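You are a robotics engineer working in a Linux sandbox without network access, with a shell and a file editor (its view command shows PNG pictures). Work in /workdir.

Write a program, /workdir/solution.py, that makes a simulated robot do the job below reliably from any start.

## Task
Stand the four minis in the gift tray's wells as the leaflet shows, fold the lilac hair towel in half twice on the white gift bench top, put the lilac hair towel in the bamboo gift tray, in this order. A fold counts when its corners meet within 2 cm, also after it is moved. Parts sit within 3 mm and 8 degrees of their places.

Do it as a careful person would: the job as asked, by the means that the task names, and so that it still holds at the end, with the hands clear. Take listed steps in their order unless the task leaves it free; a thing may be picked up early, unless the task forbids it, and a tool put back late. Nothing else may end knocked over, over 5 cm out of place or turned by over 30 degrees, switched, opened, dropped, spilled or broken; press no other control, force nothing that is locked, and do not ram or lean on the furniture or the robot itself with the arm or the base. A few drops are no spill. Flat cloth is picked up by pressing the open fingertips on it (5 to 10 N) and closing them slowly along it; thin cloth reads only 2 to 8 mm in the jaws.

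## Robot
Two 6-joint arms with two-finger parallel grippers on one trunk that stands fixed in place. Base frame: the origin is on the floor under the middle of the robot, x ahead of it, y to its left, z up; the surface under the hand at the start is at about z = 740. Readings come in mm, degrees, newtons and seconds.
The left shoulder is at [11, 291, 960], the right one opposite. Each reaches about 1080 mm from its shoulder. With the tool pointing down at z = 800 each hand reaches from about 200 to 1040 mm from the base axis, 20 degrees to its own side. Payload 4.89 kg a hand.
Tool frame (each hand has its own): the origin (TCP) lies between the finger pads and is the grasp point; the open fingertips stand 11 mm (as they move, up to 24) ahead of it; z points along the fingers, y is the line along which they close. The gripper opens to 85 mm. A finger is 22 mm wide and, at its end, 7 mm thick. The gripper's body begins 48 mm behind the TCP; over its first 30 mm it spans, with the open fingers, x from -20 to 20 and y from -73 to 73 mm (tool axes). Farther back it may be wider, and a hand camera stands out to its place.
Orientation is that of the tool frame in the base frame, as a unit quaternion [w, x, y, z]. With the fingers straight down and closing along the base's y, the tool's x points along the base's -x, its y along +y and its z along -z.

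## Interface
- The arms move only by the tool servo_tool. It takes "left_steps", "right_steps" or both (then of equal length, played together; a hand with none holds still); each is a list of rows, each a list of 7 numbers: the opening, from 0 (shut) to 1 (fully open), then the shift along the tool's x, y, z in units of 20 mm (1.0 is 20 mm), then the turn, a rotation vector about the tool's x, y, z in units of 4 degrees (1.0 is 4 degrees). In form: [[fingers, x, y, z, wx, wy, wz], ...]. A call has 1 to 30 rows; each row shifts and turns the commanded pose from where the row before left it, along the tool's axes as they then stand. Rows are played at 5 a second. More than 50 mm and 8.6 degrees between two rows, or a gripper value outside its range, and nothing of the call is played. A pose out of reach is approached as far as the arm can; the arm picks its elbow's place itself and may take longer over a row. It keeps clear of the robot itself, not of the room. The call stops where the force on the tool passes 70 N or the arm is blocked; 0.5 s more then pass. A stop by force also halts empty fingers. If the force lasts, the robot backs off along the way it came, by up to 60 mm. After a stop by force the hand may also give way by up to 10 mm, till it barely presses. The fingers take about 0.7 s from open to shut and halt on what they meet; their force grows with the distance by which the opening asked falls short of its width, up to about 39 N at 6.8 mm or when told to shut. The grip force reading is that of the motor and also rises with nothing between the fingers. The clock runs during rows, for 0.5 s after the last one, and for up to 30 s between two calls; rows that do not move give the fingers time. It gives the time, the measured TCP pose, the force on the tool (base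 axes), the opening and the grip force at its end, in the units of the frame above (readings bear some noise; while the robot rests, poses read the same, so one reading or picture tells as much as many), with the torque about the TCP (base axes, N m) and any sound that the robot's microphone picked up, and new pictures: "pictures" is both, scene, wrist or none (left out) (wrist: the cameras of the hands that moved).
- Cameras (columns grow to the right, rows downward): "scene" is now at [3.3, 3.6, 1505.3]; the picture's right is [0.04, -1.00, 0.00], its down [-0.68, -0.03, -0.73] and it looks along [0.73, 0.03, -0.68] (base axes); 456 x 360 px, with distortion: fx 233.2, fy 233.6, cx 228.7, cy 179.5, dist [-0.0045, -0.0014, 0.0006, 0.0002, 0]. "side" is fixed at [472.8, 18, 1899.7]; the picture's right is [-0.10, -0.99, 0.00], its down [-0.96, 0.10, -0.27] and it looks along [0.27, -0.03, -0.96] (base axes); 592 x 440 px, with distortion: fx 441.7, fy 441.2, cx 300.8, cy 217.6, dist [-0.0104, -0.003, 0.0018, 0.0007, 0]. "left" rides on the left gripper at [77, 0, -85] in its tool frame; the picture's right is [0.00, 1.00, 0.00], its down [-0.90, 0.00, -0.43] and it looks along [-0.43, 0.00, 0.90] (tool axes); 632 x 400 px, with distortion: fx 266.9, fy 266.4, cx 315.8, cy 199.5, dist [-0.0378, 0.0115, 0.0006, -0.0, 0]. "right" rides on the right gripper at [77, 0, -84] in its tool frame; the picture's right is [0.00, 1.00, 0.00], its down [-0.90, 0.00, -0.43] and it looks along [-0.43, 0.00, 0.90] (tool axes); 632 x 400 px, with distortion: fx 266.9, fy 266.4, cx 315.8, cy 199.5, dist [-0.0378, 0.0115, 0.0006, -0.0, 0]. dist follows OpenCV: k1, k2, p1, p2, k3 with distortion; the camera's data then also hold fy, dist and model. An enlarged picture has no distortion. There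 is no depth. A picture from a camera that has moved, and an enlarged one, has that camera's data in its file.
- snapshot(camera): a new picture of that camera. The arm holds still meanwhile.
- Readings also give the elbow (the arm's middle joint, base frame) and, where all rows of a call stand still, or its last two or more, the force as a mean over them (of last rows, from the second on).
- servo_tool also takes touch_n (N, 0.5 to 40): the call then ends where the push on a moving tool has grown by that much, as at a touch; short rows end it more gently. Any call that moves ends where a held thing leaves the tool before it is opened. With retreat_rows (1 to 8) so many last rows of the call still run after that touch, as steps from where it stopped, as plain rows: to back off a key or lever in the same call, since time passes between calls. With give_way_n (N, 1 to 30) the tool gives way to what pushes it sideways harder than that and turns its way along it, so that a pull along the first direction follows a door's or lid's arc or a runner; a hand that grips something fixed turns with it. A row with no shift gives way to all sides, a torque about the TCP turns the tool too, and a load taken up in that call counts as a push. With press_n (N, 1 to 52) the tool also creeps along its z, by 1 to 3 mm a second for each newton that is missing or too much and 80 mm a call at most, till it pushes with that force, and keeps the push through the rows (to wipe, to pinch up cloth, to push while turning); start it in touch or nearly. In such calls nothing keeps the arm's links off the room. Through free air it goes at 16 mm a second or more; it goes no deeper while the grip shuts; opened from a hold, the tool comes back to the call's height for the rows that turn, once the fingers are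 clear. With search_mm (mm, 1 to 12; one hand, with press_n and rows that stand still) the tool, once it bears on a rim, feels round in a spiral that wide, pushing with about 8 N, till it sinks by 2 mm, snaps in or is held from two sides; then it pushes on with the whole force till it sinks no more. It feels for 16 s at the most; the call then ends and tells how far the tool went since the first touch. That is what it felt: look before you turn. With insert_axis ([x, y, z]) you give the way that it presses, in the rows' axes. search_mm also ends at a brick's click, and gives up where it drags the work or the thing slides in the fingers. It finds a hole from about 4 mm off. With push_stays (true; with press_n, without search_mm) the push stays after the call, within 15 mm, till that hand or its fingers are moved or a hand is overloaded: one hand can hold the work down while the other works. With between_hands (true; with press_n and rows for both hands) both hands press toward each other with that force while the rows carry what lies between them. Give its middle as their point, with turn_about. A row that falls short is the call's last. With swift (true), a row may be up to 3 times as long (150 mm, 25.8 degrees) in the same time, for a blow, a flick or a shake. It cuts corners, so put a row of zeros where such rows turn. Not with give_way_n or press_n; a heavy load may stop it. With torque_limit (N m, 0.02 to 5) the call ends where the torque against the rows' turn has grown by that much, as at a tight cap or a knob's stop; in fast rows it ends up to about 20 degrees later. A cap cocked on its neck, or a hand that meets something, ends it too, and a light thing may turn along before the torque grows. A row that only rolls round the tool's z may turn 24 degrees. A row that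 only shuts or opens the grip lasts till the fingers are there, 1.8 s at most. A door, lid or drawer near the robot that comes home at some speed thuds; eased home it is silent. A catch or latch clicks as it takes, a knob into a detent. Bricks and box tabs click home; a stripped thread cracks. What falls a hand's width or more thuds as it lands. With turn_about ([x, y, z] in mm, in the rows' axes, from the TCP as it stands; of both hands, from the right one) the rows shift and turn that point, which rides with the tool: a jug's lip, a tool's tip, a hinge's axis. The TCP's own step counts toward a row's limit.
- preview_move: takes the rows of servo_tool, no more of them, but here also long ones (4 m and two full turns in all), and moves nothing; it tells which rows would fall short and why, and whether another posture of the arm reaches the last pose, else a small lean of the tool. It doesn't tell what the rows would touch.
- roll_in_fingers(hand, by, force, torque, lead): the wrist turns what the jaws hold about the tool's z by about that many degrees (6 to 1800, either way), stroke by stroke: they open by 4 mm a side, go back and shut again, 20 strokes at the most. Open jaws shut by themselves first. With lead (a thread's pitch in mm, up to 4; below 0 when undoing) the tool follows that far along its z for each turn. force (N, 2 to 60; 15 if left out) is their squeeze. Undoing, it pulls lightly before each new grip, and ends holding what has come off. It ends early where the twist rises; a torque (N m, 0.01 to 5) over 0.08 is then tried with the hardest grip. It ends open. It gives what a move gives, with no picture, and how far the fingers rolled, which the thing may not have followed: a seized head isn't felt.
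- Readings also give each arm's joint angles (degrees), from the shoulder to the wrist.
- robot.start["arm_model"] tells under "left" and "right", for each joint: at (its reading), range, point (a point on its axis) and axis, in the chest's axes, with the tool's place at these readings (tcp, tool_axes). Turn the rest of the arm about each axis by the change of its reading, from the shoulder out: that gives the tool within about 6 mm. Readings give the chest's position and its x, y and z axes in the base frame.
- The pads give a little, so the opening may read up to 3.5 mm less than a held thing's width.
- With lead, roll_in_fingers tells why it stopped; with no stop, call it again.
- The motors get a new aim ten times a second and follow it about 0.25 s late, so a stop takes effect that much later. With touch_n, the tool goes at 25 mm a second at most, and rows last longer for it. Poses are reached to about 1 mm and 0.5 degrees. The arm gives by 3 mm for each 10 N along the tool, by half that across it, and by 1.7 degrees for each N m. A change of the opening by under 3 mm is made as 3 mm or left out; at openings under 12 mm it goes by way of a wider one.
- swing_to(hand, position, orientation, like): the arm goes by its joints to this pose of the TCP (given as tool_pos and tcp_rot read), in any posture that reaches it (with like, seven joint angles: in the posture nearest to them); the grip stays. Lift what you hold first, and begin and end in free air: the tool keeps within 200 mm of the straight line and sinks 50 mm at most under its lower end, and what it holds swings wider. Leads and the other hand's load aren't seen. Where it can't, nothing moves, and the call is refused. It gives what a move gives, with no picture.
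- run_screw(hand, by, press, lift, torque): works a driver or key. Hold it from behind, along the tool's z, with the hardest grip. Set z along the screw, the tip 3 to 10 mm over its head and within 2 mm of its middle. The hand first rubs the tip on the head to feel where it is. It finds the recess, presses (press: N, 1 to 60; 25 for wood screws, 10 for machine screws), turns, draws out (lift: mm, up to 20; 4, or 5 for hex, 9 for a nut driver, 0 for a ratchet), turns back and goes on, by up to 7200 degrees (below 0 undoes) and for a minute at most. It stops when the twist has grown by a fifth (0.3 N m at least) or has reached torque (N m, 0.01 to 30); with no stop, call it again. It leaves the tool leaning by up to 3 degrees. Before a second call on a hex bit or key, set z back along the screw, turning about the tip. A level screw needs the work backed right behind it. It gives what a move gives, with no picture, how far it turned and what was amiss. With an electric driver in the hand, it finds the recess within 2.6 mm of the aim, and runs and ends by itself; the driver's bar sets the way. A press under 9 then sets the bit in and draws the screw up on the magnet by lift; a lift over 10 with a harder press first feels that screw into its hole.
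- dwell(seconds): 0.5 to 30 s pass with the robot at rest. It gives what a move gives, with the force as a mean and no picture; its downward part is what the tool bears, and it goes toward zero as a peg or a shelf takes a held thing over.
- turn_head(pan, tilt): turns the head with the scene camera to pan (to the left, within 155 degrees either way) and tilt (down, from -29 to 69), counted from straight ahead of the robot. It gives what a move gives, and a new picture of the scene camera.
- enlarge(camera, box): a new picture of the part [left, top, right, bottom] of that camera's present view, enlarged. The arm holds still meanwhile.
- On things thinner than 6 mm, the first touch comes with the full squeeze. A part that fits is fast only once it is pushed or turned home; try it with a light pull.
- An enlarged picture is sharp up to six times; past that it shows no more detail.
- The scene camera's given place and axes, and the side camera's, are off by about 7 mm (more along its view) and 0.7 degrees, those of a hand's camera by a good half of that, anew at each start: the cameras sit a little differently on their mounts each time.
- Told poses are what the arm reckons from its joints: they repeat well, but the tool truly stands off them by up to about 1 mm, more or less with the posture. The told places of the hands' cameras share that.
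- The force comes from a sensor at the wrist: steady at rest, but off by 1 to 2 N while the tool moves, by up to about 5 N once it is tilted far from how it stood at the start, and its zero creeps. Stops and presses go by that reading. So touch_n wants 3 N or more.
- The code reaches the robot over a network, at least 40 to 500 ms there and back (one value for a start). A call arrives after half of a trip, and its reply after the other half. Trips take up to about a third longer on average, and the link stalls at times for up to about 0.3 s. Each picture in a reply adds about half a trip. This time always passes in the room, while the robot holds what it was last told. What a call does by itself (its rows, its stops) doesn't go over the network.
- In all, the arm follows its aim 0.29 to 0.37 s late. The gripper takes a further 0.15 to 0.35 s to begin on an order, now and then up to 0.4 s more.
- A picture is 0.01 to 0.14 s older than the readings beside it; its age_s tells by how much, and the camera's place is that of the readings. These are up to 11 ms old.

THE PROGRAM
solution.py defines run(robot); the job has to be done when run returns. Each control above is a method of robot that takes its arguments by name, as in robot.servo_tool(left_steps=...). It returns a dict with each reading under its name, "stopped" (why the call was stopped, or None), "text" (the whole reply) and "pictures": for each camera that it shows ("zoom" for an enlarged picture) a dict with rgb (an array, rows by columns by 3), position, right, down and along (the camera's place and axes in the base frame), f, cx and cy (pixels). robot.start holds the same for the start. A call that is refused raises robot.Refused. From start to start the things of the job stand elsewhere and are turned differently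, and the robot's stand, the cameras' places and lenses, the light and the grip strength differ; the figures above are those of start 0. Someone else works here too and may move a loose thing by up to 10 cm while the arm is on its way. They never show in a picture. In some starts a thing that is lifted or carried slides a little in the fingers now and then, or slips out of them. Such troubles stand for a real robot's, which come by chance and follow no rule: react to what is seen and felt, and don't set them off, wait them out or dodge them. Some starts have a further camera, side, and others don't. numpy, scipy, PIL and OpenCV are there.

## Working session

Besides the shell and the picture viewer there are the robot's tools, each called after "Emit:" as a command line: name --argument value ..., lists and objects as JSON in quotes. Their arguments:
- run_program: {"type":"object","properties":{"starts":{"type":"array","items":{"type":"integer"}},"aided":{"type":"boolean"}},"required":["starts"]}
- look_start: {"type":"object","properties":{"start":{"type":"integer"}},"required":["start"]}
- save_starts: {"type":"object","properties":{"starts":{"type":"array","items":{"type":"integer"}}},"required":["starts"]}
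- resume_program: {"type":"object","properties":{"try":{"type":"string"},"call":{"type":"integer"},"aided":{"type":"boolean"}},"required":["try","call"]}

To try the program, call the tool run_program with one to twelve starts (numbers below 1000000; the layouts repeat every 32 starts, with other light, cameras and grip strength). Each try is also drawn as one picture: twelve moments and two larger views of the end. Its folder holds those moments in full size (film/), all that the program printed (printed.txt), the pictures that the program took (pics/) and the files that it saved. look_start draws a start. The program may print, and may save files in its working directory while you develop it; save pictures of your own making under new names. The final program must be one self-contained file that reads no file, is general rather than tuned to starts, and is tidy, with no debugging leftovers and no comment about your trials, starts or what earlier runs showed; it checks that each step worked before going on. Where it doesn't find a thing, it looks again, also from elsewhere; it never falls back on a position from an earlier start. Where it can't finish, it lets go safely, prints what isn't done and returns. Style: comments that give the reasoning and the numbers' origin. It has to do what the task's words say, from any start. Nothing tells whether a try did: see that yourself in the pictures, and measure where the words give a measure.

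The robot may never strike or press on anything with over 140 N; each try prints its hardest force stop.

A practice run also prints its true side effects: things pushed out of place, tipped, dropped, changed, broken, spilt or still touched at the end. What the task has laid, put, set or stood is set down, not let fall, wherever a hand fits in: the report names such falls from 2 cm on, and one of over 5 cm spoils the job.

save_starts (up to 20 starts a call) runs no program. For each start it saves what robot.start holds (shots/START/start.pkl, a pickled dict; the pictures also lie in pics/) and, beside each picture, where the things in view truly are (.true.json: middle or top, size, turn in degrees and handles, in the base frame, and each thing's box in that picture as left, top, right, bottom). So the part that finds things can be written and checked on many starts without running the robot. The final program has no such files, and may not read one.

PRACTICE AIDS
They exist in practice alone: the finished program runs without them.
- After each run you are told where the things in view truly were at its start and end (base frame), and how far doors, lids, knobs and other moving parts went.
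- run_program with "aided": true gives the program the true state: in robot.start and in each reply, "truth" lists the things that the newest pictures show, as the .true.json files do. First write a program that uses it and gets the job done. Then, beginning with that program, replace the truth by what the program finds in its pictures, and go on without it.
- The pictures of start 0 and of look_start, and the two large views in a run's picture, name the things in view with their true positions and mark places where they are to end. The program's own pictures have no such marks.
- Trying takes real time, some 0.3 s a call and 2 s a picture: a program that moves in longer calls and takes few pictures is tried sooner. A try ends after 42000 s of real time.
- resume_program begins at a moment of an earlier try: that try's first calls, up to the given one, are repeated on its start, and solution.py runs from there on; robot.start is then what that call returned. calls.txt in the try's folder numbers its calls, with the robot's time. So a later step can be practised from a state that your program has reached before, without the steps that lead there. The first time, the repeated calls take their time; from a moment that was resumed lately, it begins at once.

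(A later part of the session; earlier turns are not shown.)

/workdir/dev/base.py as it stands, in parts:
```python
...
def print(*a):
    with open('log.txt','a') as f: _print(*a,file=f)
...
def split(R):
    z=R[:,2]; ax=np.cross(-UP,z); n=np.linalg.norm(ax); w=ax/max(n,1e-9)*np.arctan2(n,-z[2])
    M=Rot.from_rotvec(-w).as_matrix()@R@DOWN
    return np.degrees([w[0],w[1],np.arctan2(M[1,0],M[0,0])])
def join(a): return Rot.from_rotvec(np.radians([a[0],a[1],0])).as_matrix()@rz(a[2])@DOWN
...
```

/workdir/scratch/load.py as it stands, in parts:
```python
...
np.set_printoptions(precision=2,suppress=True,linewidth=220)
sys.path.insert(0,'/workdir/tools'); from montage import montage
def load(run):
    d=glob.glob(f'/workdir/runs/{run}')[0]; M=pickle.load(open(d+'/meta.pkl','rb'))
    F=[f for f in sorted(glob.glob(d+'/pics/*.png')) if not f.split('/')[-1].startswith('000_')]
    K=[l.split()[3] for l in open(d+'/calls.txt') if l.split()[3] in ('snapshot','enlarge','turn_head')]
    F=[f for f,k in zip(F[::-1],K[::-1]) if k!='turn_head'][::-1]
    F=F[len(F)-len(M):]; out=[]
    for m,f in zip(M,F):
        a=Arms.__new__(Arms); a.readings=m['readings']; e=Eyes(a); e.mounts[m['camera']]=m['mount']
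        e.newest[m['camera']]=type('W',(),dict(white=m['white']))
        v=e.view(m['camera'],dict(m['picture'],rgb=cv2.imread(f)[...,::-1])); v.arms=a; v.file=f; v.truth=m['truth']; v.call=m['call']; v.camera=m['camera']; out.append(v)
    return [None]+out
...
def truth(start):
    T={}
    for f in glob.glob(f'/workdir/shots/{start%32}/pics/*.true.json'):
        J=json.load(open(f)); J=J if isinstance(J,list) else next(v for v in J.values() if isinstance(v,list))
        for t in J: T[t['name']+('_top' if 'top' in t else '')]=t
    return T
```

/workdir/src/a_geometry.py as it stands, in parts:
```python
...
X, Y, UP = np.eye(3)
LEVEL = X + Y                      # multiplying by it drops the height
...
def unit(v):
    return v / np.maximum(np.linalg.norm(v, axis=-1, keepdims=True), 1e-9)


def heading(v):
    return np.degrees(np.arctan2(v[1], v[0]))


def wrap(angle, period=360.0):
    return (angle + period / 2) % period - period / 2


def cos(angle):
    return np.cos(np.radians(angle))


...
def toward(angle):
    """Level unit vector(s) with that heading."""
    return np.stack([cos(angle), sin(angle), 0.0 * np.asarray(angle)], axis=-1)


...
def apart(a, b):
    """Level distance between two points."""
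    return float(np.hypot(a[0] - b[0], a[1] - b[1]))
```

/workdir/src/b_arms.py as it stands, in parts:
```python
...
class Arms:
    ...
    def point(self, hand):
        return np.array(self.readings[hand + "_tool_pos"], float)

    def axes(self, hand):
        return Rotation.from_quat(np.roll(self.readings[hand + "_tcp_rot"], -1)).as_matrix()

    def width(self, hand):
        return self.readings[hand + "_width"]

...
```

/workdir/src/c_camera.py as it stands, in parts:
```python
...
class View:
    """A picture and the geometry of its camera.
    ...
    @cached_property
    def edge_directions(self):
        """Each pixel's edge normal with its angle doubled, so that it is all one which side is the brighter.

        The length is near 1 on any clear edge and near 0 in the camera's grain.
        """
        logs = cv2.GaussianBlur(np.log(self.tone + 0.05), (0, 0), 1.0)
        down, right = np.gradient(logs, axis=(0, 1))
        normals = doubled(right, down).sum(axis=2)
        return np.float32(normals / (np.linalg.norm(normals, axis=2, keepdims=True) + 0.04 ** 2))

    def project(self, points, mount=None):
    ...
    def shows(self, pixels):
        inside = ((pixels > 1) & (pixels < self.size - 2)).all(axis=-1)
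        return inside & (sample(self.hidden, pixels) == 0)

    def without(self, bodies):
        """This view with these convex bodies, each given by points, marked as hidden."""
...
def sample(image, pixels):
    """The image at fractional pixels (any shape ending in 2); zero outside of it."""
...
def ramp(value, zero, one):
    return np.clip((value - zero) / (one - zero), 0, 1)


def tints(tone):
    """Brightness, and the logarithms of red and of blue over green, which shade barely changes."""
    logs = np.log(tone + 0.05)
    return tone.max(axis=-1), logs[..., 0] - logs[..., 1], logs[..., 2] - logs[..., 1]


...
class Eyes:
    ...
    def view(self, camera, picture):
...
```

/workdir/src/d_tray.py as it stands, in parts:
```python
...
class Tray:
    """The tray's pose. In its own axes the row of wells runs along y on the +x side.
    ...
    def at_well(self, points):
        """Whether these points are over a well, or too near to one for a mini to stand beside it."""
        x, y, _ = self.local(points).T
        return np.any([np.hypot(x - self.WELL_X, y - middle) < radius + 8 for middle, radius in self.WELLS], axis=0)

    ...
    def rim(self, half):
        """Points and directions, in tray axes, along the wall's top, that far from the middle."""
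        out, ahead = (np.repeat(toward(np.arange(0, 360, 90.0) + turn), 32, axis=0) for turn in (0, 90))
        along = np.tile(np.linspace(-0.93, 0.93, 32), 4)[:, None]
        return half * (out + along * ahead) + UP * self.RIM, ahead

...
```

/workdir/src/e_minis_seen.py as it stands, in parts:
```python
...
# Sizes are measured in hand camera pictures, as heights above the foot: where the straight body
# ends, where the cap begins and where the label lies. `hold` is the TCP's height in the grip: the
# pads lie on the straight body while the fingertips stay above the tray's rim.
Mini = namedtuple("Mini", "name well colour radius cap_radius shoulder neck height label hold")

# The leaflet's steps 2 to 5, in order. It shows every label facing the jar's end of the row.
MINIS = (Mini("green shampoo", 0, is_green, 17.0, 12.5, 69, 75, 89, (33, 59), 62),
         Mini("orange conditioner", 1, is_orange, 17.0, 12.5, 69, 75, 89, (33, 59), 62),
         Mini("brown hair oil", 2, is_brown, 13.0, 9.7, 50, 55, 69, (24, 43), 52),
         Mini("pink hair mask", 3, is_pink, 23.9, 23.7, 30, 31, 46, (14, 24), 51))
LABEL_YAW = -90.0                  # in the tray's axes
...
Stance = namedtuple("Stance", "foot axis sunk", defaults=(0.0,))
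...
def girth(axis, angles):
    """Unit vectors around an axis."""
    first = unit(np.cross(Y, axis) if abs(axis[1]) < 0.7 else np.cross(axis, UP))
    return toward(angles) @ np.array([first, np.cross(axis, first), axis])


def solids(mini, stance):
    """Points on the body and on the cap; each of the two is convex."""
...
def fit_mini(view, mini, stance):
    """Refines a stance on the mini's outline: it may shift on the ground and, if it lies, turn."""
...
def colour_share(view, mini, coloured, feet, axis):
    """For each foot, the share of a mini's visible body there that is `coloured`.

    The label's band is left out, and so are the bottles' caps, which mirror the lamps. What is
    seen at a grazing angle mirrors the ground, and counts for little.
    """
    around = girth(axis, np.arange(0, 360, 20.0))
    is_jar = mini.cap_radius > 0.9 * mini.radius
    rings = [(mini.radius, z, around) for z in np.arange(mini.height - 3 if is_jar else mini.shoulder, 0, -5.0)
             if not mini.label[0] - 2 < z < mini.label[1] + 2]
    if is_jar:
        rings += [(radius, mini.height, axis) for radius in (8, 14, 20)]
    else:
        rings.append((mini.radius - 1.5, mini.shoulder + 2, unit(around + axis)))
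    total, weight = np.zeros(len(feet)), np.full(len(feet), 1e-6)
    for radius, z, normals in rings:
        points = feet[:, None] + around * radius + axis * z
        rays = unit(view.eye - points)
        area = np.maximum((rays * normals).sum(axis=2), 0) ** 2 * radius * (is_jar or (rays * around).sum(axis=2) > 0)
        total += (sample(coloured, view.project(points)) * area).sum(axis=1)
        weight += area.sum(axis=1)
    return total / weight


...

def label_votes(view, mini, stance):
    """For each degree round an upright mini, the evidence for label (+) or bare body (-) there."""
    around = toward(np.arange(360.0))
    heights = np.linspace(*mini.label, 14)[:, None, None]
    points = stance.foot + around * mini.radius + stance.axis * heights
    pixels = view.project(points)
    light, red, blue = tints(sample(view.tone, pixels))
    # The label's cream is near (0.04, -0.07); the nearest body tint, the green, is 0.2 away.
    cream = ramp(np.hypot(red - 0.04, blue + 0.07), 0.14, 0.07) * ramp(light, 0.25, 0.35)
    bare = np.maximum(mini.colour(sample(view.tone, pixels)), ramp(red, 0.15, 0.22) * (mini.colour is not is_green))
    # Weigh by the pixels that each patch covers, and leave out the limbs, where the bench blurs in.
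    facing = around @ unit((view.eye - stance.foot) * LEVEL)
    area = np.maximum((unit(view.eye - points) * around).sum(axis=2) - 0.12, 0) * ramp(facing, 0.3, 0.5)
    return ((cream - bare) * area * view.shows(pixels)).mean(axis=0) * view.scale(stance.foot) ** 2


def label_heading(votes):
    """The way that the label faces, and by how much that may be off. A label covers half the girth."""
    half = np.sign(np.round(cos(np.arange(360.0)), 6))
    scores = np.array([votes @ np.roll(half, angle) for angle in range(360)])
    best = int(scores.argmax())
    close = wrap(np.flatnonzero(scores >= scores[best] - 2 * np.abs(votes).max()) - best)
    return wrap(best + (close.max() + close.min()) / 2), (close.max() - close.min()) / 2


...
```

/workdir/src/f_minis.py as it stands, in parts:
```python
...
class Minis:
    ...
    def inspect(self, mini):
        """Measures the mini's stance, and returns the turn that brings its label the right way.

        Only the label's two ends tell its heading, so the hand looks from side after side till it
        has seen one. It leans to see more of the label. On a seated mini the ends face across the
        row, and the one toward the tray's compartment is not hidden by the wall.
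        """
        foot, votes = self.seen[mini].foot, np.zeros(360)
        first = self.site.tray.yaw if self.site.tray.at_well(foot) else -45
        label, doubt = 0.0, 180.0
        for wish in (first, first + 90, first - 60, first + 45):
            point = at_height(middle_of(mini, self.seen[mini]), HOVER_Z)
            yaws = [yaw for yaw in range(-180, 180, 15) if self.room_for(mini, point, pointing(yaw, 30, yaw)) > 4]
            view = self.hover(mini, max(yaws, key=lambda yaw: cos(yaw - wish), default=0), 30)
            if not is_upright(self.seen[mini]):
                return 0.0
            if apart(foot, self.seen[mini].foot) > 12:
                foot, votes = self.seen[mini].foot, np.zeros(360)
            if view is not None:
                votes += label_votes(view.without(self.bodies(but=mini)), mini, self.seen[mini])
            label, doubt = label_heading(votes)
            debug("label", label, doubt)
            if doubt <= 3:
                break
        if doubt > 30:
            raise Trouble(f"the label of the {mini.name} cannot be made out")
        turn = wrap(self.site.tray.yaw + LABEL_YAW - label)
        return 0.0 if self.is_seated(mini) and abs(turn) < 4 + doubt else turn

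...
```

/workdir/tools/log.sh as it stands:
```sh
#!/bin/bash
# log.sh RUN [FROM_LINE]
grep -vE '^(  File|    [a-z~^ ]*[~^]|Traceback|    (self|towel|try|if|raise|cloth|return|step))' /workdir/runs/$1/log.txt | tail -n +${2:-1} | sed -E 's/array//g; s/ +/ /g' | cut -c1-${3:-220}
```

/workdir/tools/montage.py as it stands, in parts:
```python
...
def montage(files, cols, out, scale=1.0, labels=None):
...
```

View /workdir/scratch/m.png

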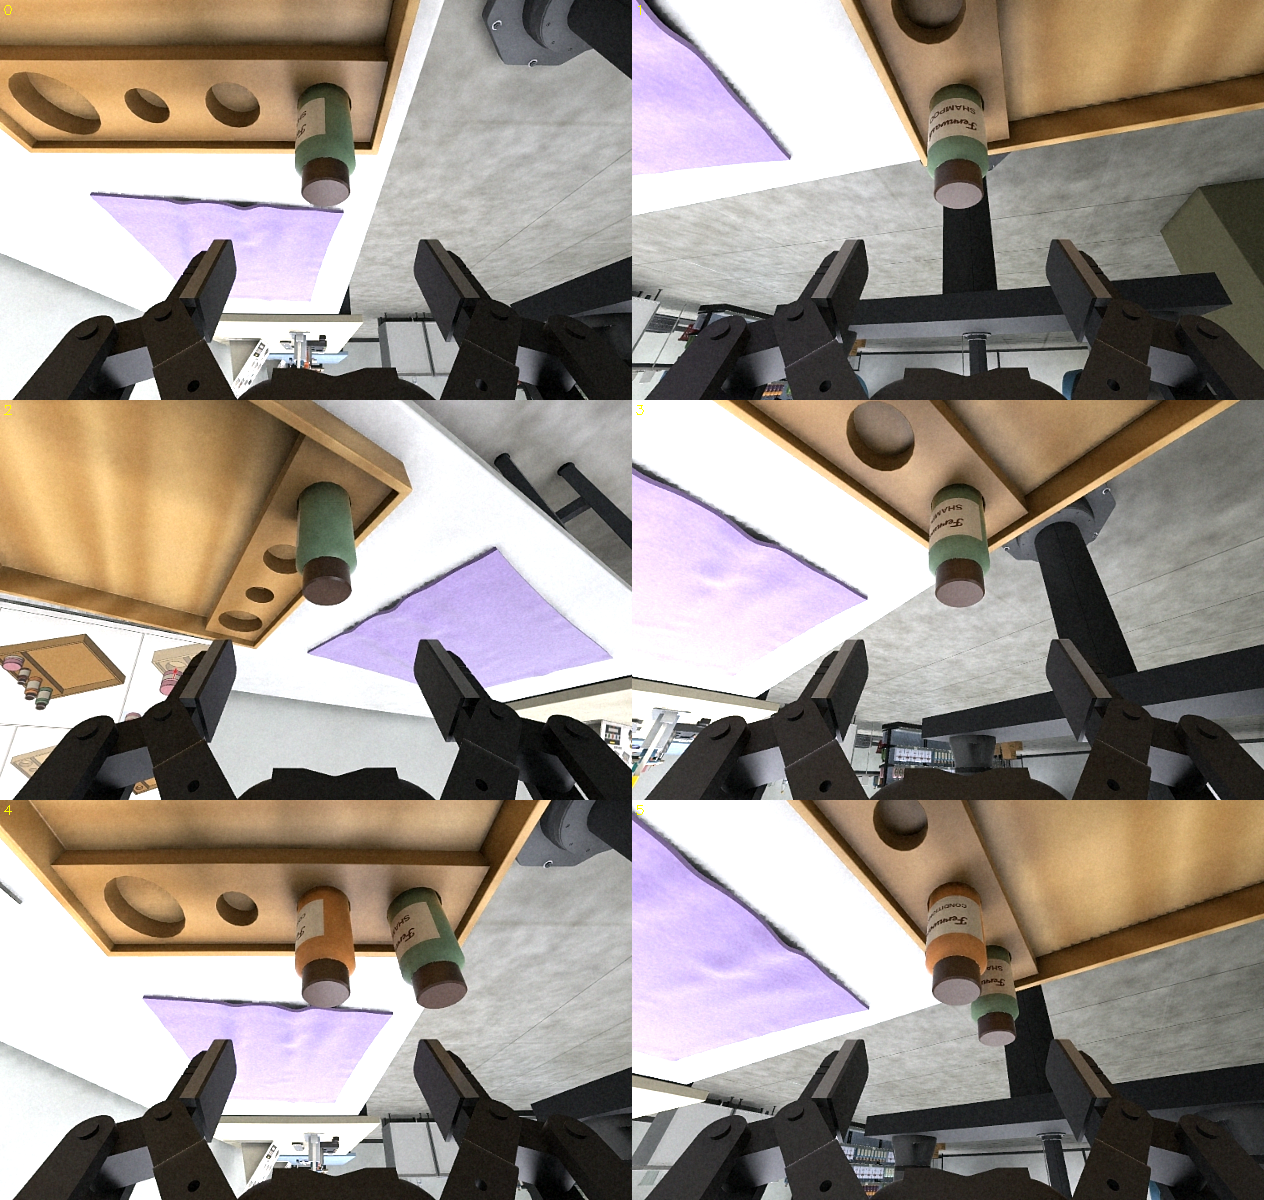

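```bash
cd /workdir; cat scratch/t10.py; ls runs | tr '\n' ' '; python3 - <<'E'
exec(open('/workdir/scratch/load.py').read())
V=load('023_start80')
for k,t in V[14].truth.items(): print(k,{a:b for a,b in t.items() if a not in('name',)})
E
```

```text
# head views: every mini found must be at its start place, in its well, or (reported) elsewhere
exec(open('/workdir/scratch/load.py').read())
last={}
def debug(*a,**k):
    if a[0]=='  mini': last[a[1]]=a[2:]
for d in sorted(glob.glob('/workdir/runs/'+sys.argv[1])):
    s=int(d.split('start')[1]); V=load(d.split('/')[-1]); T=truth(s); tr=T['bamboo gift tray']; tray=Tray(*tr['centre'][:2],tr['yaw']); E=T['white gift bench top_top']['top'][0]-310
    site=Site(None,None); site.bench=Bench(E,0); site.tray=tray; M=Minis(None,None,site); print(s,end=': ')
    for i,v in enumerate(V):
        if not v or v.camera!='scene' or 'zoom' not in v.file or i<8: continue
        t=find_tray(v,tray)
        if t is None: print(f'p{i} NOTRAY',end=' '); continue
        site.tray=t; last.clear(); M.scan(v,None); print(f'| p{i} T{apart(t.centre,tray.centre):.0f}',end=' ')
        for m in MINIS:
            c=[t for n,t in T.items() if n.startswith(m.name.split()[0])][0]['centre']
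            print('-' if m.name not in last else f'{min(apart(last[m.name][0],c),apart(last[m.name][0],tray.well(m.well))):.0f}',end=' ')
    print()
002_start0 003_start0 004_start0 004_start19 004_start3 004_start5 005_start0 005_start19 005_start3 005_start4 005_start5 005_start7 006_start0 006_start14 006_start16 006_start2 007_start16 008_start0 008_start14 008_start16 008_start2 009_start0 009_start14 009_start16 009_start2 010_start0 010_start14 010_start16 010_start2 010_start3 010_start5 011_start0 011_start14 011_start16 011_start2 011_start3 011_start5 012_start110 012_start13 012_start18 012_start19 012_start33 012_start34 012_start4 012_start41 012_start43 012_start48 012_start6 012_start7 013_start33 014_start13 014_start18 014_start19 014_start33 014_start34 014_start4 014_start41 014_start48 014_start6 014_start7 015_start4 016_start18 016_start4 017_start1003 017_start101 017_start137 017_start2575 017_start3212 017_start5009 017_start66 017_start80 018_start137 018_start3212 018_start80 019_start14 020_start137 020_start14 020_start2 021_start137 021_start205 021_start3212 021_start327 021_start401 021_start515 021_start66 021_start80 022_start327 023_start205 023_start327 023_start401 023_start66 023_start80 bamboo gift tray {'centre': [809.0, -225.0, 756.0], 'size': [270.0, 270.0, 32.0], 'yaw': 90.0, 'tilt': 0, 'foot_top_z': [740.0, 772.0]}
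green mini shampoo bottle {'centre': [717.0, -126.0, 790.0], 'size': [34.0, 34.0, 89.0], 'yaw': 91.0, 'tilt': 0, 'foot_top_z': [746.0, 835.0]}
orange mini conditioner bottle {'centre': [693.0, -501.0, 784.0], 'size': [34.0, 34.0, 89.0], 'yaw': 90.0, 'tilt': 0, 'foot_top_z': [740.0, 829.0]}
brown mini hair oil bottle {'centre': [957.0, -425.0, 774.0], 'size': [26.0, 26.0, 69.0], 'yaw': 5.0, 'tilt': 0, 'foot_top_z': [740.0, 809.0]}
pink mini hair mask jar {'centre': [814.0, -429.0, 763.0], 'size': [48.0, 48.0, 46.0], 'yaw': 78.0, 'tilt': 0, 'foot_top_z': [740.0, 786.0]}
lilac hair towel {'centre': [859.0, 237.0, 743.0], 'corners': [[978.0, 3.0, 743.0], [1033.0, 438.0, 743.0], [736.0, 472.0, 745.0], [689.0, 38.0, 743.0]], 'top_z': 752.0, 'own_corners': [[689.0, 38.0, 743.0], [978.0, 3.0, 743.0], [1033.0, 438.0, 743.0], [736.0, 472.0, 745.0]], 'lies_open': 0.99}
white gift bench top_top {'top': [960.0, 0.0, 740.0], 'size': [1280.0, 600.0], 'yaw': -90.0}
bamboo gift tray_top {'top': [809.0, -257.0, 746.0], 'size': [193.0, 256.0], 'yaw': 90.0}
gift set leaflet {'centre': [1118.0, -321.0, 873.0], 'size': [420.0, 193.0, 265.0], 'yaw': -85.0, 'tilt': 0, 'foot_top_z': [740.0, 1005.0]}
```

```bash
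cd /workdir; cat > scratch/t16.py <<'E'
# dataset of label views
exec(open('/workdir/scratch/load.py').read())
import os
D=[]
for d in sorted(glob.glob('/workdir/runs/*')):
    if not os.path.exists(d+'/meta.pkl'): continue
    name=d.split('/')[-1]
    if int(name[:3])<15: continue
    try: V=load(name)
    except Exception as e: print(name,e); continue
    s=int(name.split('start')[1]); T0=truth(s); n=0
    for i,v in enumerate(V):
        if not v or v.camera!='right' or v.arms.width('right')<80: continue
        T=v.truth or T0
        for m in MINIS:
            t=[t for k,t in T.items() if k.startswith(m.name.split()[0]) and 'mini' in k]
            if not t: continue
            t=t[0]
            if t['tilt']>5 or apart(t['centre'],v.arms.point('right'))>15: continue
            z=t['foot_top_z'][0]; tr=T['bamboo gift tray']; tray=Tray(*tr['centre'][:2],tr['yaw'])
            st=Stance(np.array([*t['centre'][:2],z]),UP,18.0*bool(tray.at_well(np.array([*t['centre'][:2],z]))))
            st,sup=fit_mini(v,m,st)
            if sup<0.5: continue
            others=[]
            for m2 in MINIS:
                t2=[t for k,t in T.items() if k.startswith(m2.name.split()[0]) and 'mini' in k]
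                if m2 is not m and t2: others+=solids(m2,Stance(np.array([*t2[0]['centre'][:2],t2[0]['foot_top_z'][0]]),UP))
            w=v.without(others)
            lean=np.degrees(np.arccos(-v.arms.axes('right')[2,2]))
            D.append(dict(run=name,p=i,m=MINIS.index(m),st=tuple(st),view={k:x for k,x in w.__dict__.items() if k not in('arms','edge_directions')},label=wrap(t['yaw']-90),lean=lean)); n+=1
    print(name,n,end='; ')
pickle.dump(D,open('/workdir/scratch/L.pkl','wb'))
E
python3 scratch/t16.py
```

```text
/workdir/scratch/t16.py:29: RuntimeWarning: invalid value encountered in arccos
  lean=np.degrees(np.arccos(-v.arms.axes('right')[2,2]))
bash:  7084 Killed                     python3 scratch/t16.py
```

```bash
cd /workdir; free -g | head -2; python3 - <<'E'
s=open('scratch/t16.py').read()
s=s.replace("view={k:x for k,x in w.__dict__.items() if k not in('arms','edge_directions')}","view={k:x for k,x in w.__dict__.items() if k not in('arms','edge_directions','tone','hidden','truth')},hidden=np.packbits(w.hidden>0)")
s=s.replace("np.arccos(-v.arms.axes('right')[2,2])","np.arccos(min(1,-v.arms.axes('right')[2,2]))").replace("print(name,n,end='; ')","print(name,n,end='; ',flush=True); del V")
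open('scratch/t16.py','w').write(s)
E
python3 scratch/t16.py
```

```text
               total        used        free      shared  buff/cache   available
Mem:               3           0           3           0           0           3
015_start4 2; 016_start18 14; 016_start4 11; 017_start1003 9; 017_start101 9; 017_start137 12; 017_start2575 9; 017_start3212 3; 017_start5009 2; 017_start66 16; 017_start80 9; 018_start137 7; 018_start3212 3; 018_start80 3; 019_start14 0; 020_start137 0; 020_start14 0; 020_start2 0; 021_start137 15; 021_start205 17; 021_start3212 44; 021_start327 6; 021_start401 53; 021_start515 16; 021_start66 15; 021_start80 62; 022_start327 22; 023_start205 15; 023_start327 18; 023_start401 15; 023_start66 18; 023_start80 113; 
```

```bash
cd /workdir; ls -la scratch/L.pkl; cat > scratch/t17.py <<'E'
exec(open('/workdir/scratch/load.py').read())
D=pickle.load(open('/workdir/scratch/L.pkl','rb'))
def mk(d):
    v=View.__new__(View); v.__dict__.update(d['view']); v.tone=cv2.imread(v.file)[...,::-1].astype(np.float32)/v.white
    v.hidden=np.unpackbits(d['hidden'])[:v.tone.shape[0]*v.tone.shape[1]].reshape(v.tone.shape[:2]).astype(np.float32)
    return v
def unroll(d):
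    v=mk(d); m=MINIS[d['m']]; st=Stance(*d['st']); h=heading(v.eye-st.foot)
    a=np.arange(-80,81.)+h; z=np.arange(m.shoulder+(15 if d['m']==3 else 0),0,-.5)
    P=st.foot+toward(a)*m.radius+UP*z[:,None,None]; px=v.project(P)
    im=np.clip(sample(v.tone,px)*210*(.4+.6*v.shows(px)[...,None]),0,255).astype(np.uint8)[...,::-1].copy()
    for e in (-90,90):
        x=int(round(wrap(d['label']+e-h)+80))
        if 0<=x<161: im[:6,x]=(255,0,0); im[-6:,x]=(255,0,0)
    return cv2.copyMakeBorder(im,0,140-len(im),0,2,cv2.BORDER_CONSTANT)
if __name__=='__main__':
    from collections import Counter
    print(len(D),Counter((d['m'],d['st'][2]>0,d['lean']>20) for d in D))
    rng=np.random.default_rng(0); ims=[]
    for k in range(4):
        S=[d for d in D if d['m']==k and d['lean']>20]
        by={}
        for d in S: by.setdefault((d['run'].split('start')[1],d['st'][2]>0),[]).append(d)
        S=[x[0] for x in by.values()]
        S=(S+S)[:16]; ims+=[unroll(d) for d in S]
    montage(ims,8,'/workdir/scratch/m.png',1.0)
E
python3 scratch/t17.py
```

```text
-rw-r--r-- 1 agent agent 17369788 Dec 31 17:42 scratch/L.pkl
538 Counter({(0, False, np.False_): 111, (3, True, np.False_): 110, (1, True, np.True_): 85, (2, False, np.False_): 45, (1, False, np.False_): 36, (1, True, np.False_): 36, (3, False, np.False_): 34, (0, False, np.True_): 15, (0, True, np.True_): 13, (2, True, np.False_): 12, (3, False, np.True_): 8, (0, True, np.False_): 7, (1, False, np.True_): 7, (2, False, np.True_): 7, (2, True, np.True_): 6, (3, True, np.True_): 6})
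```

View /workdir/scratch/m.png

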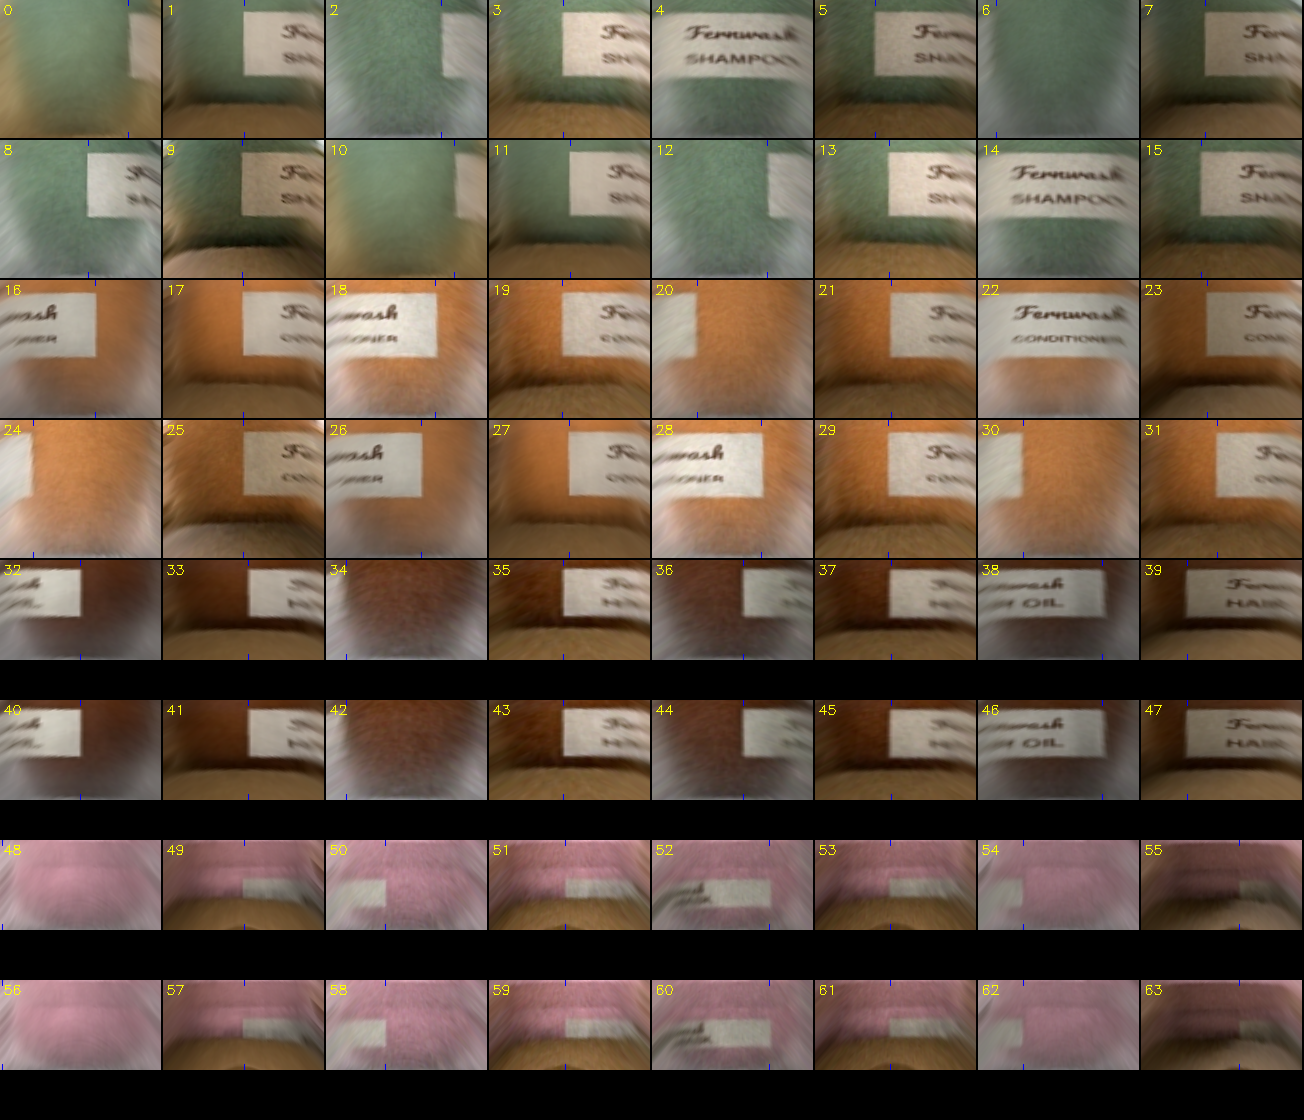

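```bash
cd /workdir; cat > scratch/t18.py <<'E'
__name__='x'
exec(open('/workdir/scratch/t17.py').read())
BAND={0:((44,60),(64,68)),1:((44,60),(64,68)),2:((32,43),(47,50)),3:((20,24),(27.5,31))}
R={}
for d in D:
    v=mk(d); m=MINIS[d['m']]; st=Stance(*d['st']); h=heading(v.eye-st.foot)
    a=np.arange(-60,61.,3)+h
    L=[np.median(np.log(sample(v.tone,v.project(st.foot+toward(a)*m.radius+UP*np.linspace(*b,9)[:,None,None]))+0.05),axis=0) for b in BAND[d['m']]]
    ok=v.shows(v.project(st.foot+toward(a)*m.radius+UP*BAND[d['m']][0][0]))
    off=np.abs(wrap(a-d['label']))
    for cls,sel in (('label',off<82),('bare',off>98)):
        for limb,s2 in (('mid',np.abs(a-h)<40),('limb',np.abs(a-h)>=40)):
            R.setdefault((d['m'],bool(d['lean']>20),cls,limb),[]).append((L[0]-L[1])[sel&ok&s2])
for k in sorted(R):
    x=np.vstack(R[k]); f=np.c_[x[:,1],x[:,0]-x[:,1],x[:,2]-x[:,1]]
    print(k,len(x),'G',np.percentile(f[:,0],[2,50,98]),'red',np.percentile(f[:,1],[2,50,98]),'blue',np.percentile(f[:,2],[2,50,98]))
E
python3 scratch/t18.py
```

```text
(0, False, 'bare', 'limb') 778 G [-0.09  0.07  0.17] red [-0.01  0.03  0.09] blue [-0.08  0.03  0.09]
(0, False, 'bare', 'mid') 1390 G [-0.11  0.03  0.13] red [-0.01  0.02  0.05] blue [-0.05  0.02  0.06]
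(0, False, 'label', 'limb') 715 G [0.14 0.32 0.45] red [0.07 0.14 0.19] blue [0.05 0.1  0.14]
(0, False, 'label', 'mid') 1547 G [0.26 0.38 0.5 ] red [0.13 0.17 0.22] blue [0.06 0.12 0.16]
(0, True, 'bare', 'limb') 157 G [-0.1  -0.03  0.11] red [-0.01  0.03  0.09] blue [-0.09 -0.01  0.04]
(0, True, 'bare', 'mid') 280 G [-0.12 -0.03  0.05] red [-0.01  0.02  0.07] blue [-0.06 -0.02  0.04]
(0, True, 'label', 'limb') 191 G [0.19 0.37 0.47] red [0.14 0.19 0.25] blue [0.02 0.12 0.16]
(0, True, 'label', 'mid') 393 G [0.26 0.36 0.45] red [0.17 0.2  0.24] blue [0.04 0.1  0.15]
(1, False, 'bare', 'limb') 426 G [-0.22 -0.05  0.13] red [-0.09 -0.01  0.05] blue [-0.14 -0.01  0.16]
(1, False, 'bare', 'mid') 708 G [-0.27 -0.11  0.12] red [-0.07 -0.    0.05] blue [-0.13 -0.02  0.16]
(1, False, 'label', 'limb') 468 G [0.15 0.3  0.47] red [-0.33 -0.26 -0.18] blue [0.18 0.31 0.44]
(1, False, 'label', 'mid') 1095 G [0.1  0.39 0.5 ] red [-0.37 -0.32 -0.25] blue [0.3  0.4  0.49]
(1, True, 'bare', 'limb') 487 G [-0.25 -0.07  0.05] red [-0.04  0.01  0.06] blue [-0.16 -0.04  0.08]
(1, True, 'bare', 'mid') 927 G [-0.23 -0.08  0.03] red [-0.03  0.02  0.06] blue [-0.17 -0.06  0.05]
(1, True, 'label', 'limb') 652 G [0.1  0.33 0.48] red [-0.37 -0.3  -0.24] blue [0.18 0.36 0.48]
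(1, True, 'label', 'mid') 1342 G [0.1  0.37 0.49] red [-0.39 -0.31 -0.27] blue [0.28 0.38 0.49]
(2, False, 'bare', 'limb') 295 G [-0.15  0.16  0.4 ] red [-0.2  -0.11  0.02] blue [-0.18  0.1   0.32]
(2, False, 'bare', 'mid') 488 G [-0.26  0.07  0.31] red [-0.19 -0.08  0.1 ] blue [-0.18  0.11  0.3 ]
(2, False, 'label', 'limb') 421 G [0.47 0.78 1.04] red [-0.44 -0.25 -0.1 ] blue [0.02 0.18 0.65]
(2, False, 'label', 'mid') 910 G [0.72 0.98 1.14] red [-0.49 -0.34 -0.21] blue [0.11 0.24 0.65]
(2, True, 'bare', 'limb') 87 G [-0.23 -0.01  0.25] red [-0.17 -0.04  0.14] blue [-0.39 -0.14  0.26]
(2, True, 'bare', 'mid') 135 G [-0.23 -0.03  0.2 ] red [-0.16 -0.05  0.1 ] blue [-0.46  0.1   0.34]
(2, True, 'label', 'limb') 84 G [0.84 1.09 1.24] red [-0.56 -0.46 -0.25] blue [0.15 0.52 0.81]
(2, True, 'label', 'mid') 159 G [0.85 1.13 1.25] red [-0.57 -0.49 -0.36] blue [0.29 0.53 0.82]
(3, False, 'bare', 'limb') 801 G [-0.35 -0.08  0.08] red [-0.05  0.    0.06] blue [-0.14  0.    0.07]
(3, False, 'bare', 'mid') 1531 G [-0.41 -0.1   0.01] red [-0.05  0.    0.07] blue [-0.21  0.01  0.08]
(3, False, 'label', 'limb') 990 G [-0.29 -0.06  0.14] red [-0.15 -0.06  0.02] blue [-0.09 -0.01  0.06]
(3, False, 'label', 'mid') 2019 G [-0.25  0.03  0.25] red [-0.21 -0.14 -0.05] blue [-0.13 -0.05  0.02]
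(3, True, 'bare', 'limb') 103 G [-0.16 -0.04  0.04] red [-0.03 -0.    0.03] blue [-0.03  0.    0.04]
(3, True, 'bare', 'mid') 199 G [-0.13 -0.03  0.07] red [-0.03 -0.01  0.02] blue [-0.03 -0.01  0.03]
(3, True, 'label', 'limb') 90 G [-0.11  0.15  0.39] red [-0.27 -0.21 -0.12] blue [-0.15 -0.1  -0.05]
(3, True, 'label', 'mid') 123 G [-0.17  0.18  0.39] red [-0.29 -0.25 -0.17] blue [-0.19 -0.13 -0.1 ]
```

```bash
cd /workdir; python3 - <<'E'
import sys; sys.path.insert(0,'/workdir/tools'); from sub import sub
s=open('src/e_minis_seen.py').read()
a=s.index('def label_votes'); b=s.index('def label_heading')
s=s[:a]+'''def label_votes(view, mini, stance):
    """For each degree round an upright mini, the evidence for label (+) or bare body (-) there.

    Light thrown back by the bamboo tints everything near it. So the label's upper margin is
    compared with the bare band right above it, which stands in the same light.
    """
    around = toward(np.arange(360.0))
    heights = mini.label[1] + np.outer([-1, 1], np.linspace(2, 5.5, 8))
    pixels = view.project(stance.foot + around * mini.radius + stance.axis * heights[..., None, None])
    margin, bare = tints(sample(view.tone, pixels).mean(axis=1))[1]
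    # Toward the limbs the picture is squeezed, and the ground blurs in.
    facing = around @ unit((view.eye - stance.foot) * LEVEL)
    weight = ramp(facing, 0.4, 0.9) * view.shows(pixels).all(axis=(0, 1))
    return (2 * ramp((margin - bare) / mini.label_tint, 0.2, 0.8) - 1) * weight


'''+s[b:]
open('src/e_minis_seen.py','w').write(s)
sub('e_minis_seen.py','''# ends, where the cap begins and where the label lies. `hold` is the TCP's height in the grip: the
# pads lie on the straight body while the fingertips stay above the tray's rim.
Mini = namedtuple("Mini", "name well colour radius cap_radius shoulder neck height label hold")''','''# ends, where the cap begins and where the label lies. `label_tint` is by how much the label's red
# tint differs from the body's. `hold` is the TCP's height in the grip: the pads lie on the straight
# body while the fingertips stay above the tray's rim.
Mini = namedtuple("Mini", "name well colour radius cap_radius shoulder neck height label label_tint hold")''')
sub('e_minis_seen.py','is_green, 17.0, 12.5, 69, 75, 89, (33, 59), 62)','is_green, 17.0, 12.5, 69, 75, 89, (31, 62), 0.20, 62)')
sub('e_minis_seen.py','is_orange, 17.0, 12.5, 69, 75, 89, (33, 59), 62)','is_orange, 17.0, 12.5, 69, 75, 89, (31, 62), -0.31, 62)')
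sub('e_minis_seen.py','(24, 43), 52)','(22, 45), -0.48, 52)')
sub('e_minis_seen.py','(14, 24), 51)','(12, 25.5), -0.23, 51)')
sub('e_minis_seen.py','if not mini.label[0] - 2 < z < mini.label[1] + 2]','if not mini.label[0] < z < mini.label[1]]')
E
cat > scratch/t19.py <<'E'
__name__='x'
exec(open('/workdir/scratch/t17.py').read())
R={}
for d in D:
    if d['lean']<20: continue
    v=mk(d); m=MINIS[d['m']]; st=Stance(*d['st']); h=heading(v.eye-st.foot)
    l,doubt=label_heading(label_votes(v,m,st))
    e=wrap(l-d['label']); edge=wrap(d['label']+90-h,180)
    R.setdefault(d['m'],[]).append((round(edge),round(e,1),doubt))
    if abs(e)>doubt+1.6: print(d['run'],d['p'],m.name,round(edge),e,doubt)
for k in R: print(k,' '.join(f'{a}:{b:g}/{c:g}' for a,b,c in sorted(R[k])))
E
python3 scratch/t19.py
```

```text
022_start327 23 green shampoo -42 -5.0 3.0
022_start327 34 green shampoo -49 -6.5 4.5
023_start327 36 brown hair oil -45 -5.0 3.0
023_start80 17 green shampoo -47 -6.5 4.5
023_start80 23 green shampoo -46 -11.5 7.5
0 -83:-6/32 -77:-13.5/31.5 -77:-13/31 -63:-27/32 -62:-28/31 -49:-6.5/4.5 -47:-6.5/4.5 -46:-11.5/7.5 -42:-5/3 -20:-1.5/1.5 -16:-2.5/1.5 -6:-1.5/1.5 -5:-0.5/1.5 -2:-2/2 -1:-2.5/1.5 1:-1.5/1.5 6:1.5/1.5 8:-1/1 9:-0.5/1.5 12:1.5/1.5 26:2/2 28:0/2 35:-1/2 40:4/3 43:0.5/2.5 48:0/3 58:31.5/31.5 59:30/32
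1 -89:-1/31 -85:-5.5/31.5 -85:-5/31 -84:-6/31 -84:-6/31 -84:-5.5/31.5 -82:-8/31 -81:-9/31 -72:-18.5/31.5 -71:-19/31 -70:-20/31 -69:-21.5/31.5 -69:-21/31 -67:-4/50 -67:-3/51 -66:-5/50 -66:-4.5/50.5 -65:-25/31 -64:-26.5/31.5 -64:-6/51 -63:-27/31 -63:-27/31 -63:-27/31 -62:-27.5/31.5 -59:-11.5/50.5 -52:-35/35 -52:-32/32 -52:-1/4 -51:-33/32 -49:-35.5/35.5 -47:-0.5/2.5 -44:-3.5/2.5 -43:-2.5/2.5 -35:-0.5/1.5 -25:-46.5/49.5 -25:-45.5/50.5 -25:-45/51 -25:-44.5/51.5 -24:-47.5/49.5 -21:-50/50 -14:-1.5/1.5 -10:-0.5/1.5 -9:0/1 -8:-0.5/1.5 -7:-1/1 -7:-1/1 -7:-0.5/1.5 -6:-1/1 -6:-0.5/1.5 -5:-1.5/1.5 -5:-0.5/1.5 -4:-1/1 -4:-1/1 -3:-1/1 -3:-0.5/1.5 -3:0/1 -1:0/1 0:-1/1 0:-0.5/1.5 8:-1/1 10:-0.5/1.5 10:1.5/1.5 12:-0.5/1.5 12:0/1 12:0/1 15:1/1 15:1.5/1.5 29:2.5/1.5 35:1.5/1.5 35:1.5/1.5 35:2/1 35:2/2 36:0.5/1.5 39:2/2 49:2.5/3.5 50:2/3 50:2.5/3.5 52:2.5/4.5 52:2.5/4.5 52:3/4 52:4/5 53:32.5/32.5 54:31.5/32.5 55:30.5/31.5 56:32.5/32.5 57:31/32 57:31/33 57:31.5/32.5 57:49.5/51.5 58:30.5/32.5 61:28.5/31.5 68:22/31
2 -60:-28/33 -45:-5/3 -34:-2/2 -6:-1.5/1.5 -4:-2/1 -1:-2.5/1.5 -1:-1/1 -1:1.5/1.5 0:2.5/1.5 5:-0.5/1.5 11:-2/1 30:-0.5/1.5 44:4/3
3 -88:-0.5/33.5 -78:-12/31 -78:-12/31 -35:-1.5/1.5 -22:-1/1 -21:0.5/1.5 -5:-1.5/1.5 -4:-1.5/1.5 -3:-0.5/1.5 1:-1/1 14:-1/1 14:-1/1 18:0/1 37:2/2
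```

```bash
cd /workdir; python3 - <<'E'
import sys; sys.path.insert(0,'/workdir/tools'); from sub import sub
sub('e_minis_seen.py','''A label covers half the girth."""
    half = np.sign(np.round(cos(np.arange(360.0)), 6))
    scores = np.array([votes @ np.roll(half, angle) for angle in range(360)])''','''A label covers 182 degrees of the girth."""
    pattern = np.sign(91 - np.abs(wrap(np.arange(360.0))))
    scores = np.array([votes @ np.roll(pattern, angle) for angle in range(360)])''')
sub('f_minis.py','if doubt <= 3:','if doubt < 3:')
sub('f_minis.py','abs(turn) < 4 + doubt','abs(turn) < 3 + doubt')
E
python3 scratch/t19.py | cut -c1-700; tools/log.sh 023_start205 | grep -n -A60 -m1 towel | cut -c1-200
```

```text
023_start80 23 green shampoo -46 -10.5 7.5
0 -83:-6/33 -77:-13.5/32.5 -77:-13/32 -63:-27/33 -62:-28/30 -49:-5.5/4.5 -47:-5.5/4.5 -46:-10.5/7.5 -42:-4/3 -20:-0.5/1.5 -16:-1.5/1.5 -6:-0.5/1.5 -5:0.5/1.5 -2:-1/2 -1:-1.5/1.5 1:-0.5/1.5 6:0.5/1.5 8:0/1 9:0.5/1.5 12:0.5/1.5 26:1/2 28:1/2 35:0/2 40:3/3 43:1.5/2.5 48:1/3 58:31.5/30.5 59:30/31
1 -89:-1/32 -85:-5.5/32.5 -85:-5/32 -84:-6/32 -84:-6/32 -84:-5.5/32.5 -82:-8/32 -81:-9/32 -72:-18.5/32.5 -71:-19/32 -70:-20/32 -69:-21.5/32.5 -69:-21/32 -67:-4/51 -67:-3/52 -66:-5/51 -66:-4.5/51.5 -65:-25/30 -64:-26.5/32.5 -64:-6/52 -63:-27/30 -63:-27/30 -63:-27/30 -62:-27.5/30.5 -59:-11.5/51.5 -52:-35/36 -52:-32/33 -52:-2/4 -51:-33/33 -49:-35.5/36.5 -47:-1.5/2.5 -44:-2.5/2.5 -43:-1.5/2.5 -35:-1.5/1.5 -25:-46.5/48.5 -25:-45.5/49.5 -25:-45/50 -25:-44.5/50.5 -24:-47.5/48.5 -21:-50/49 -14:-0.5/1.5 -10:-1.5/1.5 -9:-1/1 -8:0.5/1.5 -7:0/1 -7:0/1 -7:0.5/1.5 -6:0/1 -6:0.5/1.5 -5:-0.5/1.5 -5:0.5/1.5 -4:0/1 -4:0/1 -3:0/1 -3:0.5/1.5 -3:1/1 -1:1/1 0:0/1 0:0.5/1.5 8:0/1 10:0.5/1.5 10:0.5/1.5 12:0.5/1.5 1
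2 -60:-28/32 -45:-4/3 -34:-1/2 -6:-0.5/1.5 -4:-1/1 -1:-1.5/1.5 -1:0/1 -1:0.5/1.5 0:1.5/1.5 5:0.5/1.5 11:-1/1 30:0.5/1.5 44:3/3
3 -88:-0.5/34.5 -78:-12/30 -78:-12/30 -35:-2.5/1.5 -22:-2/1 -21:-0.5/1.5 -5:-0.5/1.5 -4:-0.5/1.5 -3:0.5/1.5 1:0/1 14:0/1 14:0/1 18:1/1 37:1/2
61:[c115 p42 t246] towel [[713,86],[988,37],[1073,466],[782,520]] [279. 297.] [439. 437.] 0.97 
62- true [[708,89,743],[995,35,743],[1076,466,743],[782,519,745]] 752.0
63-[c119 p46 t246] towel [[713,86],[989,37],[1073,466],[782,520]] [280. 296.] [439. 437.] 0.97 
64- true [[708,89,743],[995,35,743],[1076,466,743],[782,519,745]] 752.0
65-[c119 p46 t246] slide [-140.4 40.1 10.1] 10
66-[c126 p47 t268] TROUBLE stopped in row 1 (left hand): the held thing left the tool; the commanded pose is now the measured one
67-[c132 p49 t277] towel [[609,102],[901,99],[901,533],[604,535]] [292. 297.] [432. 434.] 0.98 
68- true [[606,102,743],[901,99,743],[902,533,743],[603,534,744]] 747.0
69-[c136 p53 t277] towel [[609,103],[901,99],[901,533],[604,535]] [292. 297.] [432. 433.] 0.99 
70- true [[606,102,743],[901,99,743],[902,533,743],[603,534,744]] 747.0
71-[c136 p53 t277] hem [8.1 3.6] 0.02059391563331303
72-[c136 p53 t277] slide [-30.8 0. 0. ] 0
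73-[c149 p56 t305] towel [[574,102],[872,99],[871,535],[567,535]] [299. 304.] [433. 435.] 0.93 
74- true [[576,102,735],[872,98,743],[871,535,743],[573,534,735]] 746.0
75-[c149 p56 t305] hem [-20.3 -26.7] -0.23644778381975584
76-[c154 p57 t319] grip [2.7, 2.7]
77-[c155 p57 t321] grip [2.7, 2.7]
78-[c156 p58 t321] towel [[671,101],[771,101],[768,536],[668,535]] [4. 1. 0.] 0.87 
79- true [[517,104,845],[770,100,743],[767,538,743],[514,531,850]] 850.0
80-[c157 p58 t325] grip [2.7, 2.7]
81-[c165 p60 t340] towel [[625,101],[771,103],[765,540],[617,543]] [146. 148.] [442. 436.] 0.86 
82- true [[773,106,749],[770,100,743],[768,538,743],[768,539,750]] 760.0
83-[c167 p62 t340] towel [[625,101],[771,103],[765,539],[617,543]] [146. 148.] [442. 436.] 0.88 
84- true [[773,106,749],[770,100,743],[768,538,743],[768,539,750]] 760.0
85-[c171 p66 t340] towel [[625,101],[771,103],[765,540],[617,543]] [146. 148.] [442. 437.] 0.9 
86- true [[773,106,749],[770,100,743],[768,538,743],[768,539,750]] 760.0
87-[c171 p66 t340] slide [129.8 -89.5 -90.7] 5
88-[c184 p69 t376] towel [[608,159],[1043,163],[1042,308],[608,304]] [435. 434.] [146. 145.] 0.86 
89- true [[610,155,749],[605,158,743],[1043,163,743],[1044,163,750]] 758.0
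90-[c184 p69 t376] hem [7.5 7.6] -0.4561667371668534
91-[c184 p69 t376] slide [-32.5 -1.2 -0.5] 5
92-[c192 p70 t392] t: 392.2
93-left_tool_pos: [912.1, 232.1, 789.6]
94-left_tcp_rot: [0.045, -0.004, 0.999, 0.0]
95-left_contact_force: [0.1, 0.2, 0.1]
96-left_ft_torque: [-0.03, 0.03, 0.01]
97-left_width: 84.6
98-left_finger_force: 0.1
99-left_joint angles: [3.7, 61.9, 0.0, 48.9, 115.8, 90.4, 4.2]
100-left_elbow: [433.8, 388.9, 1159.8]
101-right_tool_pos: [534.3, 178.4, 879.5]
102-right_tcp_rot: [0.046, 0.002, 0.999, 0.0]
103-right_contact_force: [-0.7, 0.8, -0.3]
104-right_ft_torque: [-0.09, -0.08, -0.01]
105-right_width: 84.6
106-right_finger_force: 0.0
107-right_joint angles: [42.6, 41.7, 0.0, 73.1, 118.5, 93.6, 42.8]
108-right_elbow: [262.9, -224.0, 1278.0]
109-right hand out of reach, approached as far as the arm can: row 4 (row 4: the arm would meet the other arm; short by 18.0 mm and 0.0 degrees)
110-right joints allow a turn about the tool's z of: [130.0, -210.0]
111-chest position: [0.0, -0.1, 960.0]
112-chest axes: [[1.0, -0.0001, 0.0001], [0.0001, 1.0, 0.0], [-0.0001, 0.0, 1.0]]
113-head pan, tilt: [4.3, 42.8]
114-[c192 p70 t392] TROUBLE the right hand fell short of [523. 173. 890.]
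115-[c193 p70 t393] t: 393.2
116-left_tool_pos: [912.2, 232.2, 789.5]
117-left_tcp_rot: [0.045, -0.004, 0.999, 0.0]
118-left_contact_force: [-0.2, 0.4, 0.2]
119-left_ft_torque: [-0.06, -0.02, 0.01]
120-left_width: 84.6
121-left_finger_force: 0.0
```

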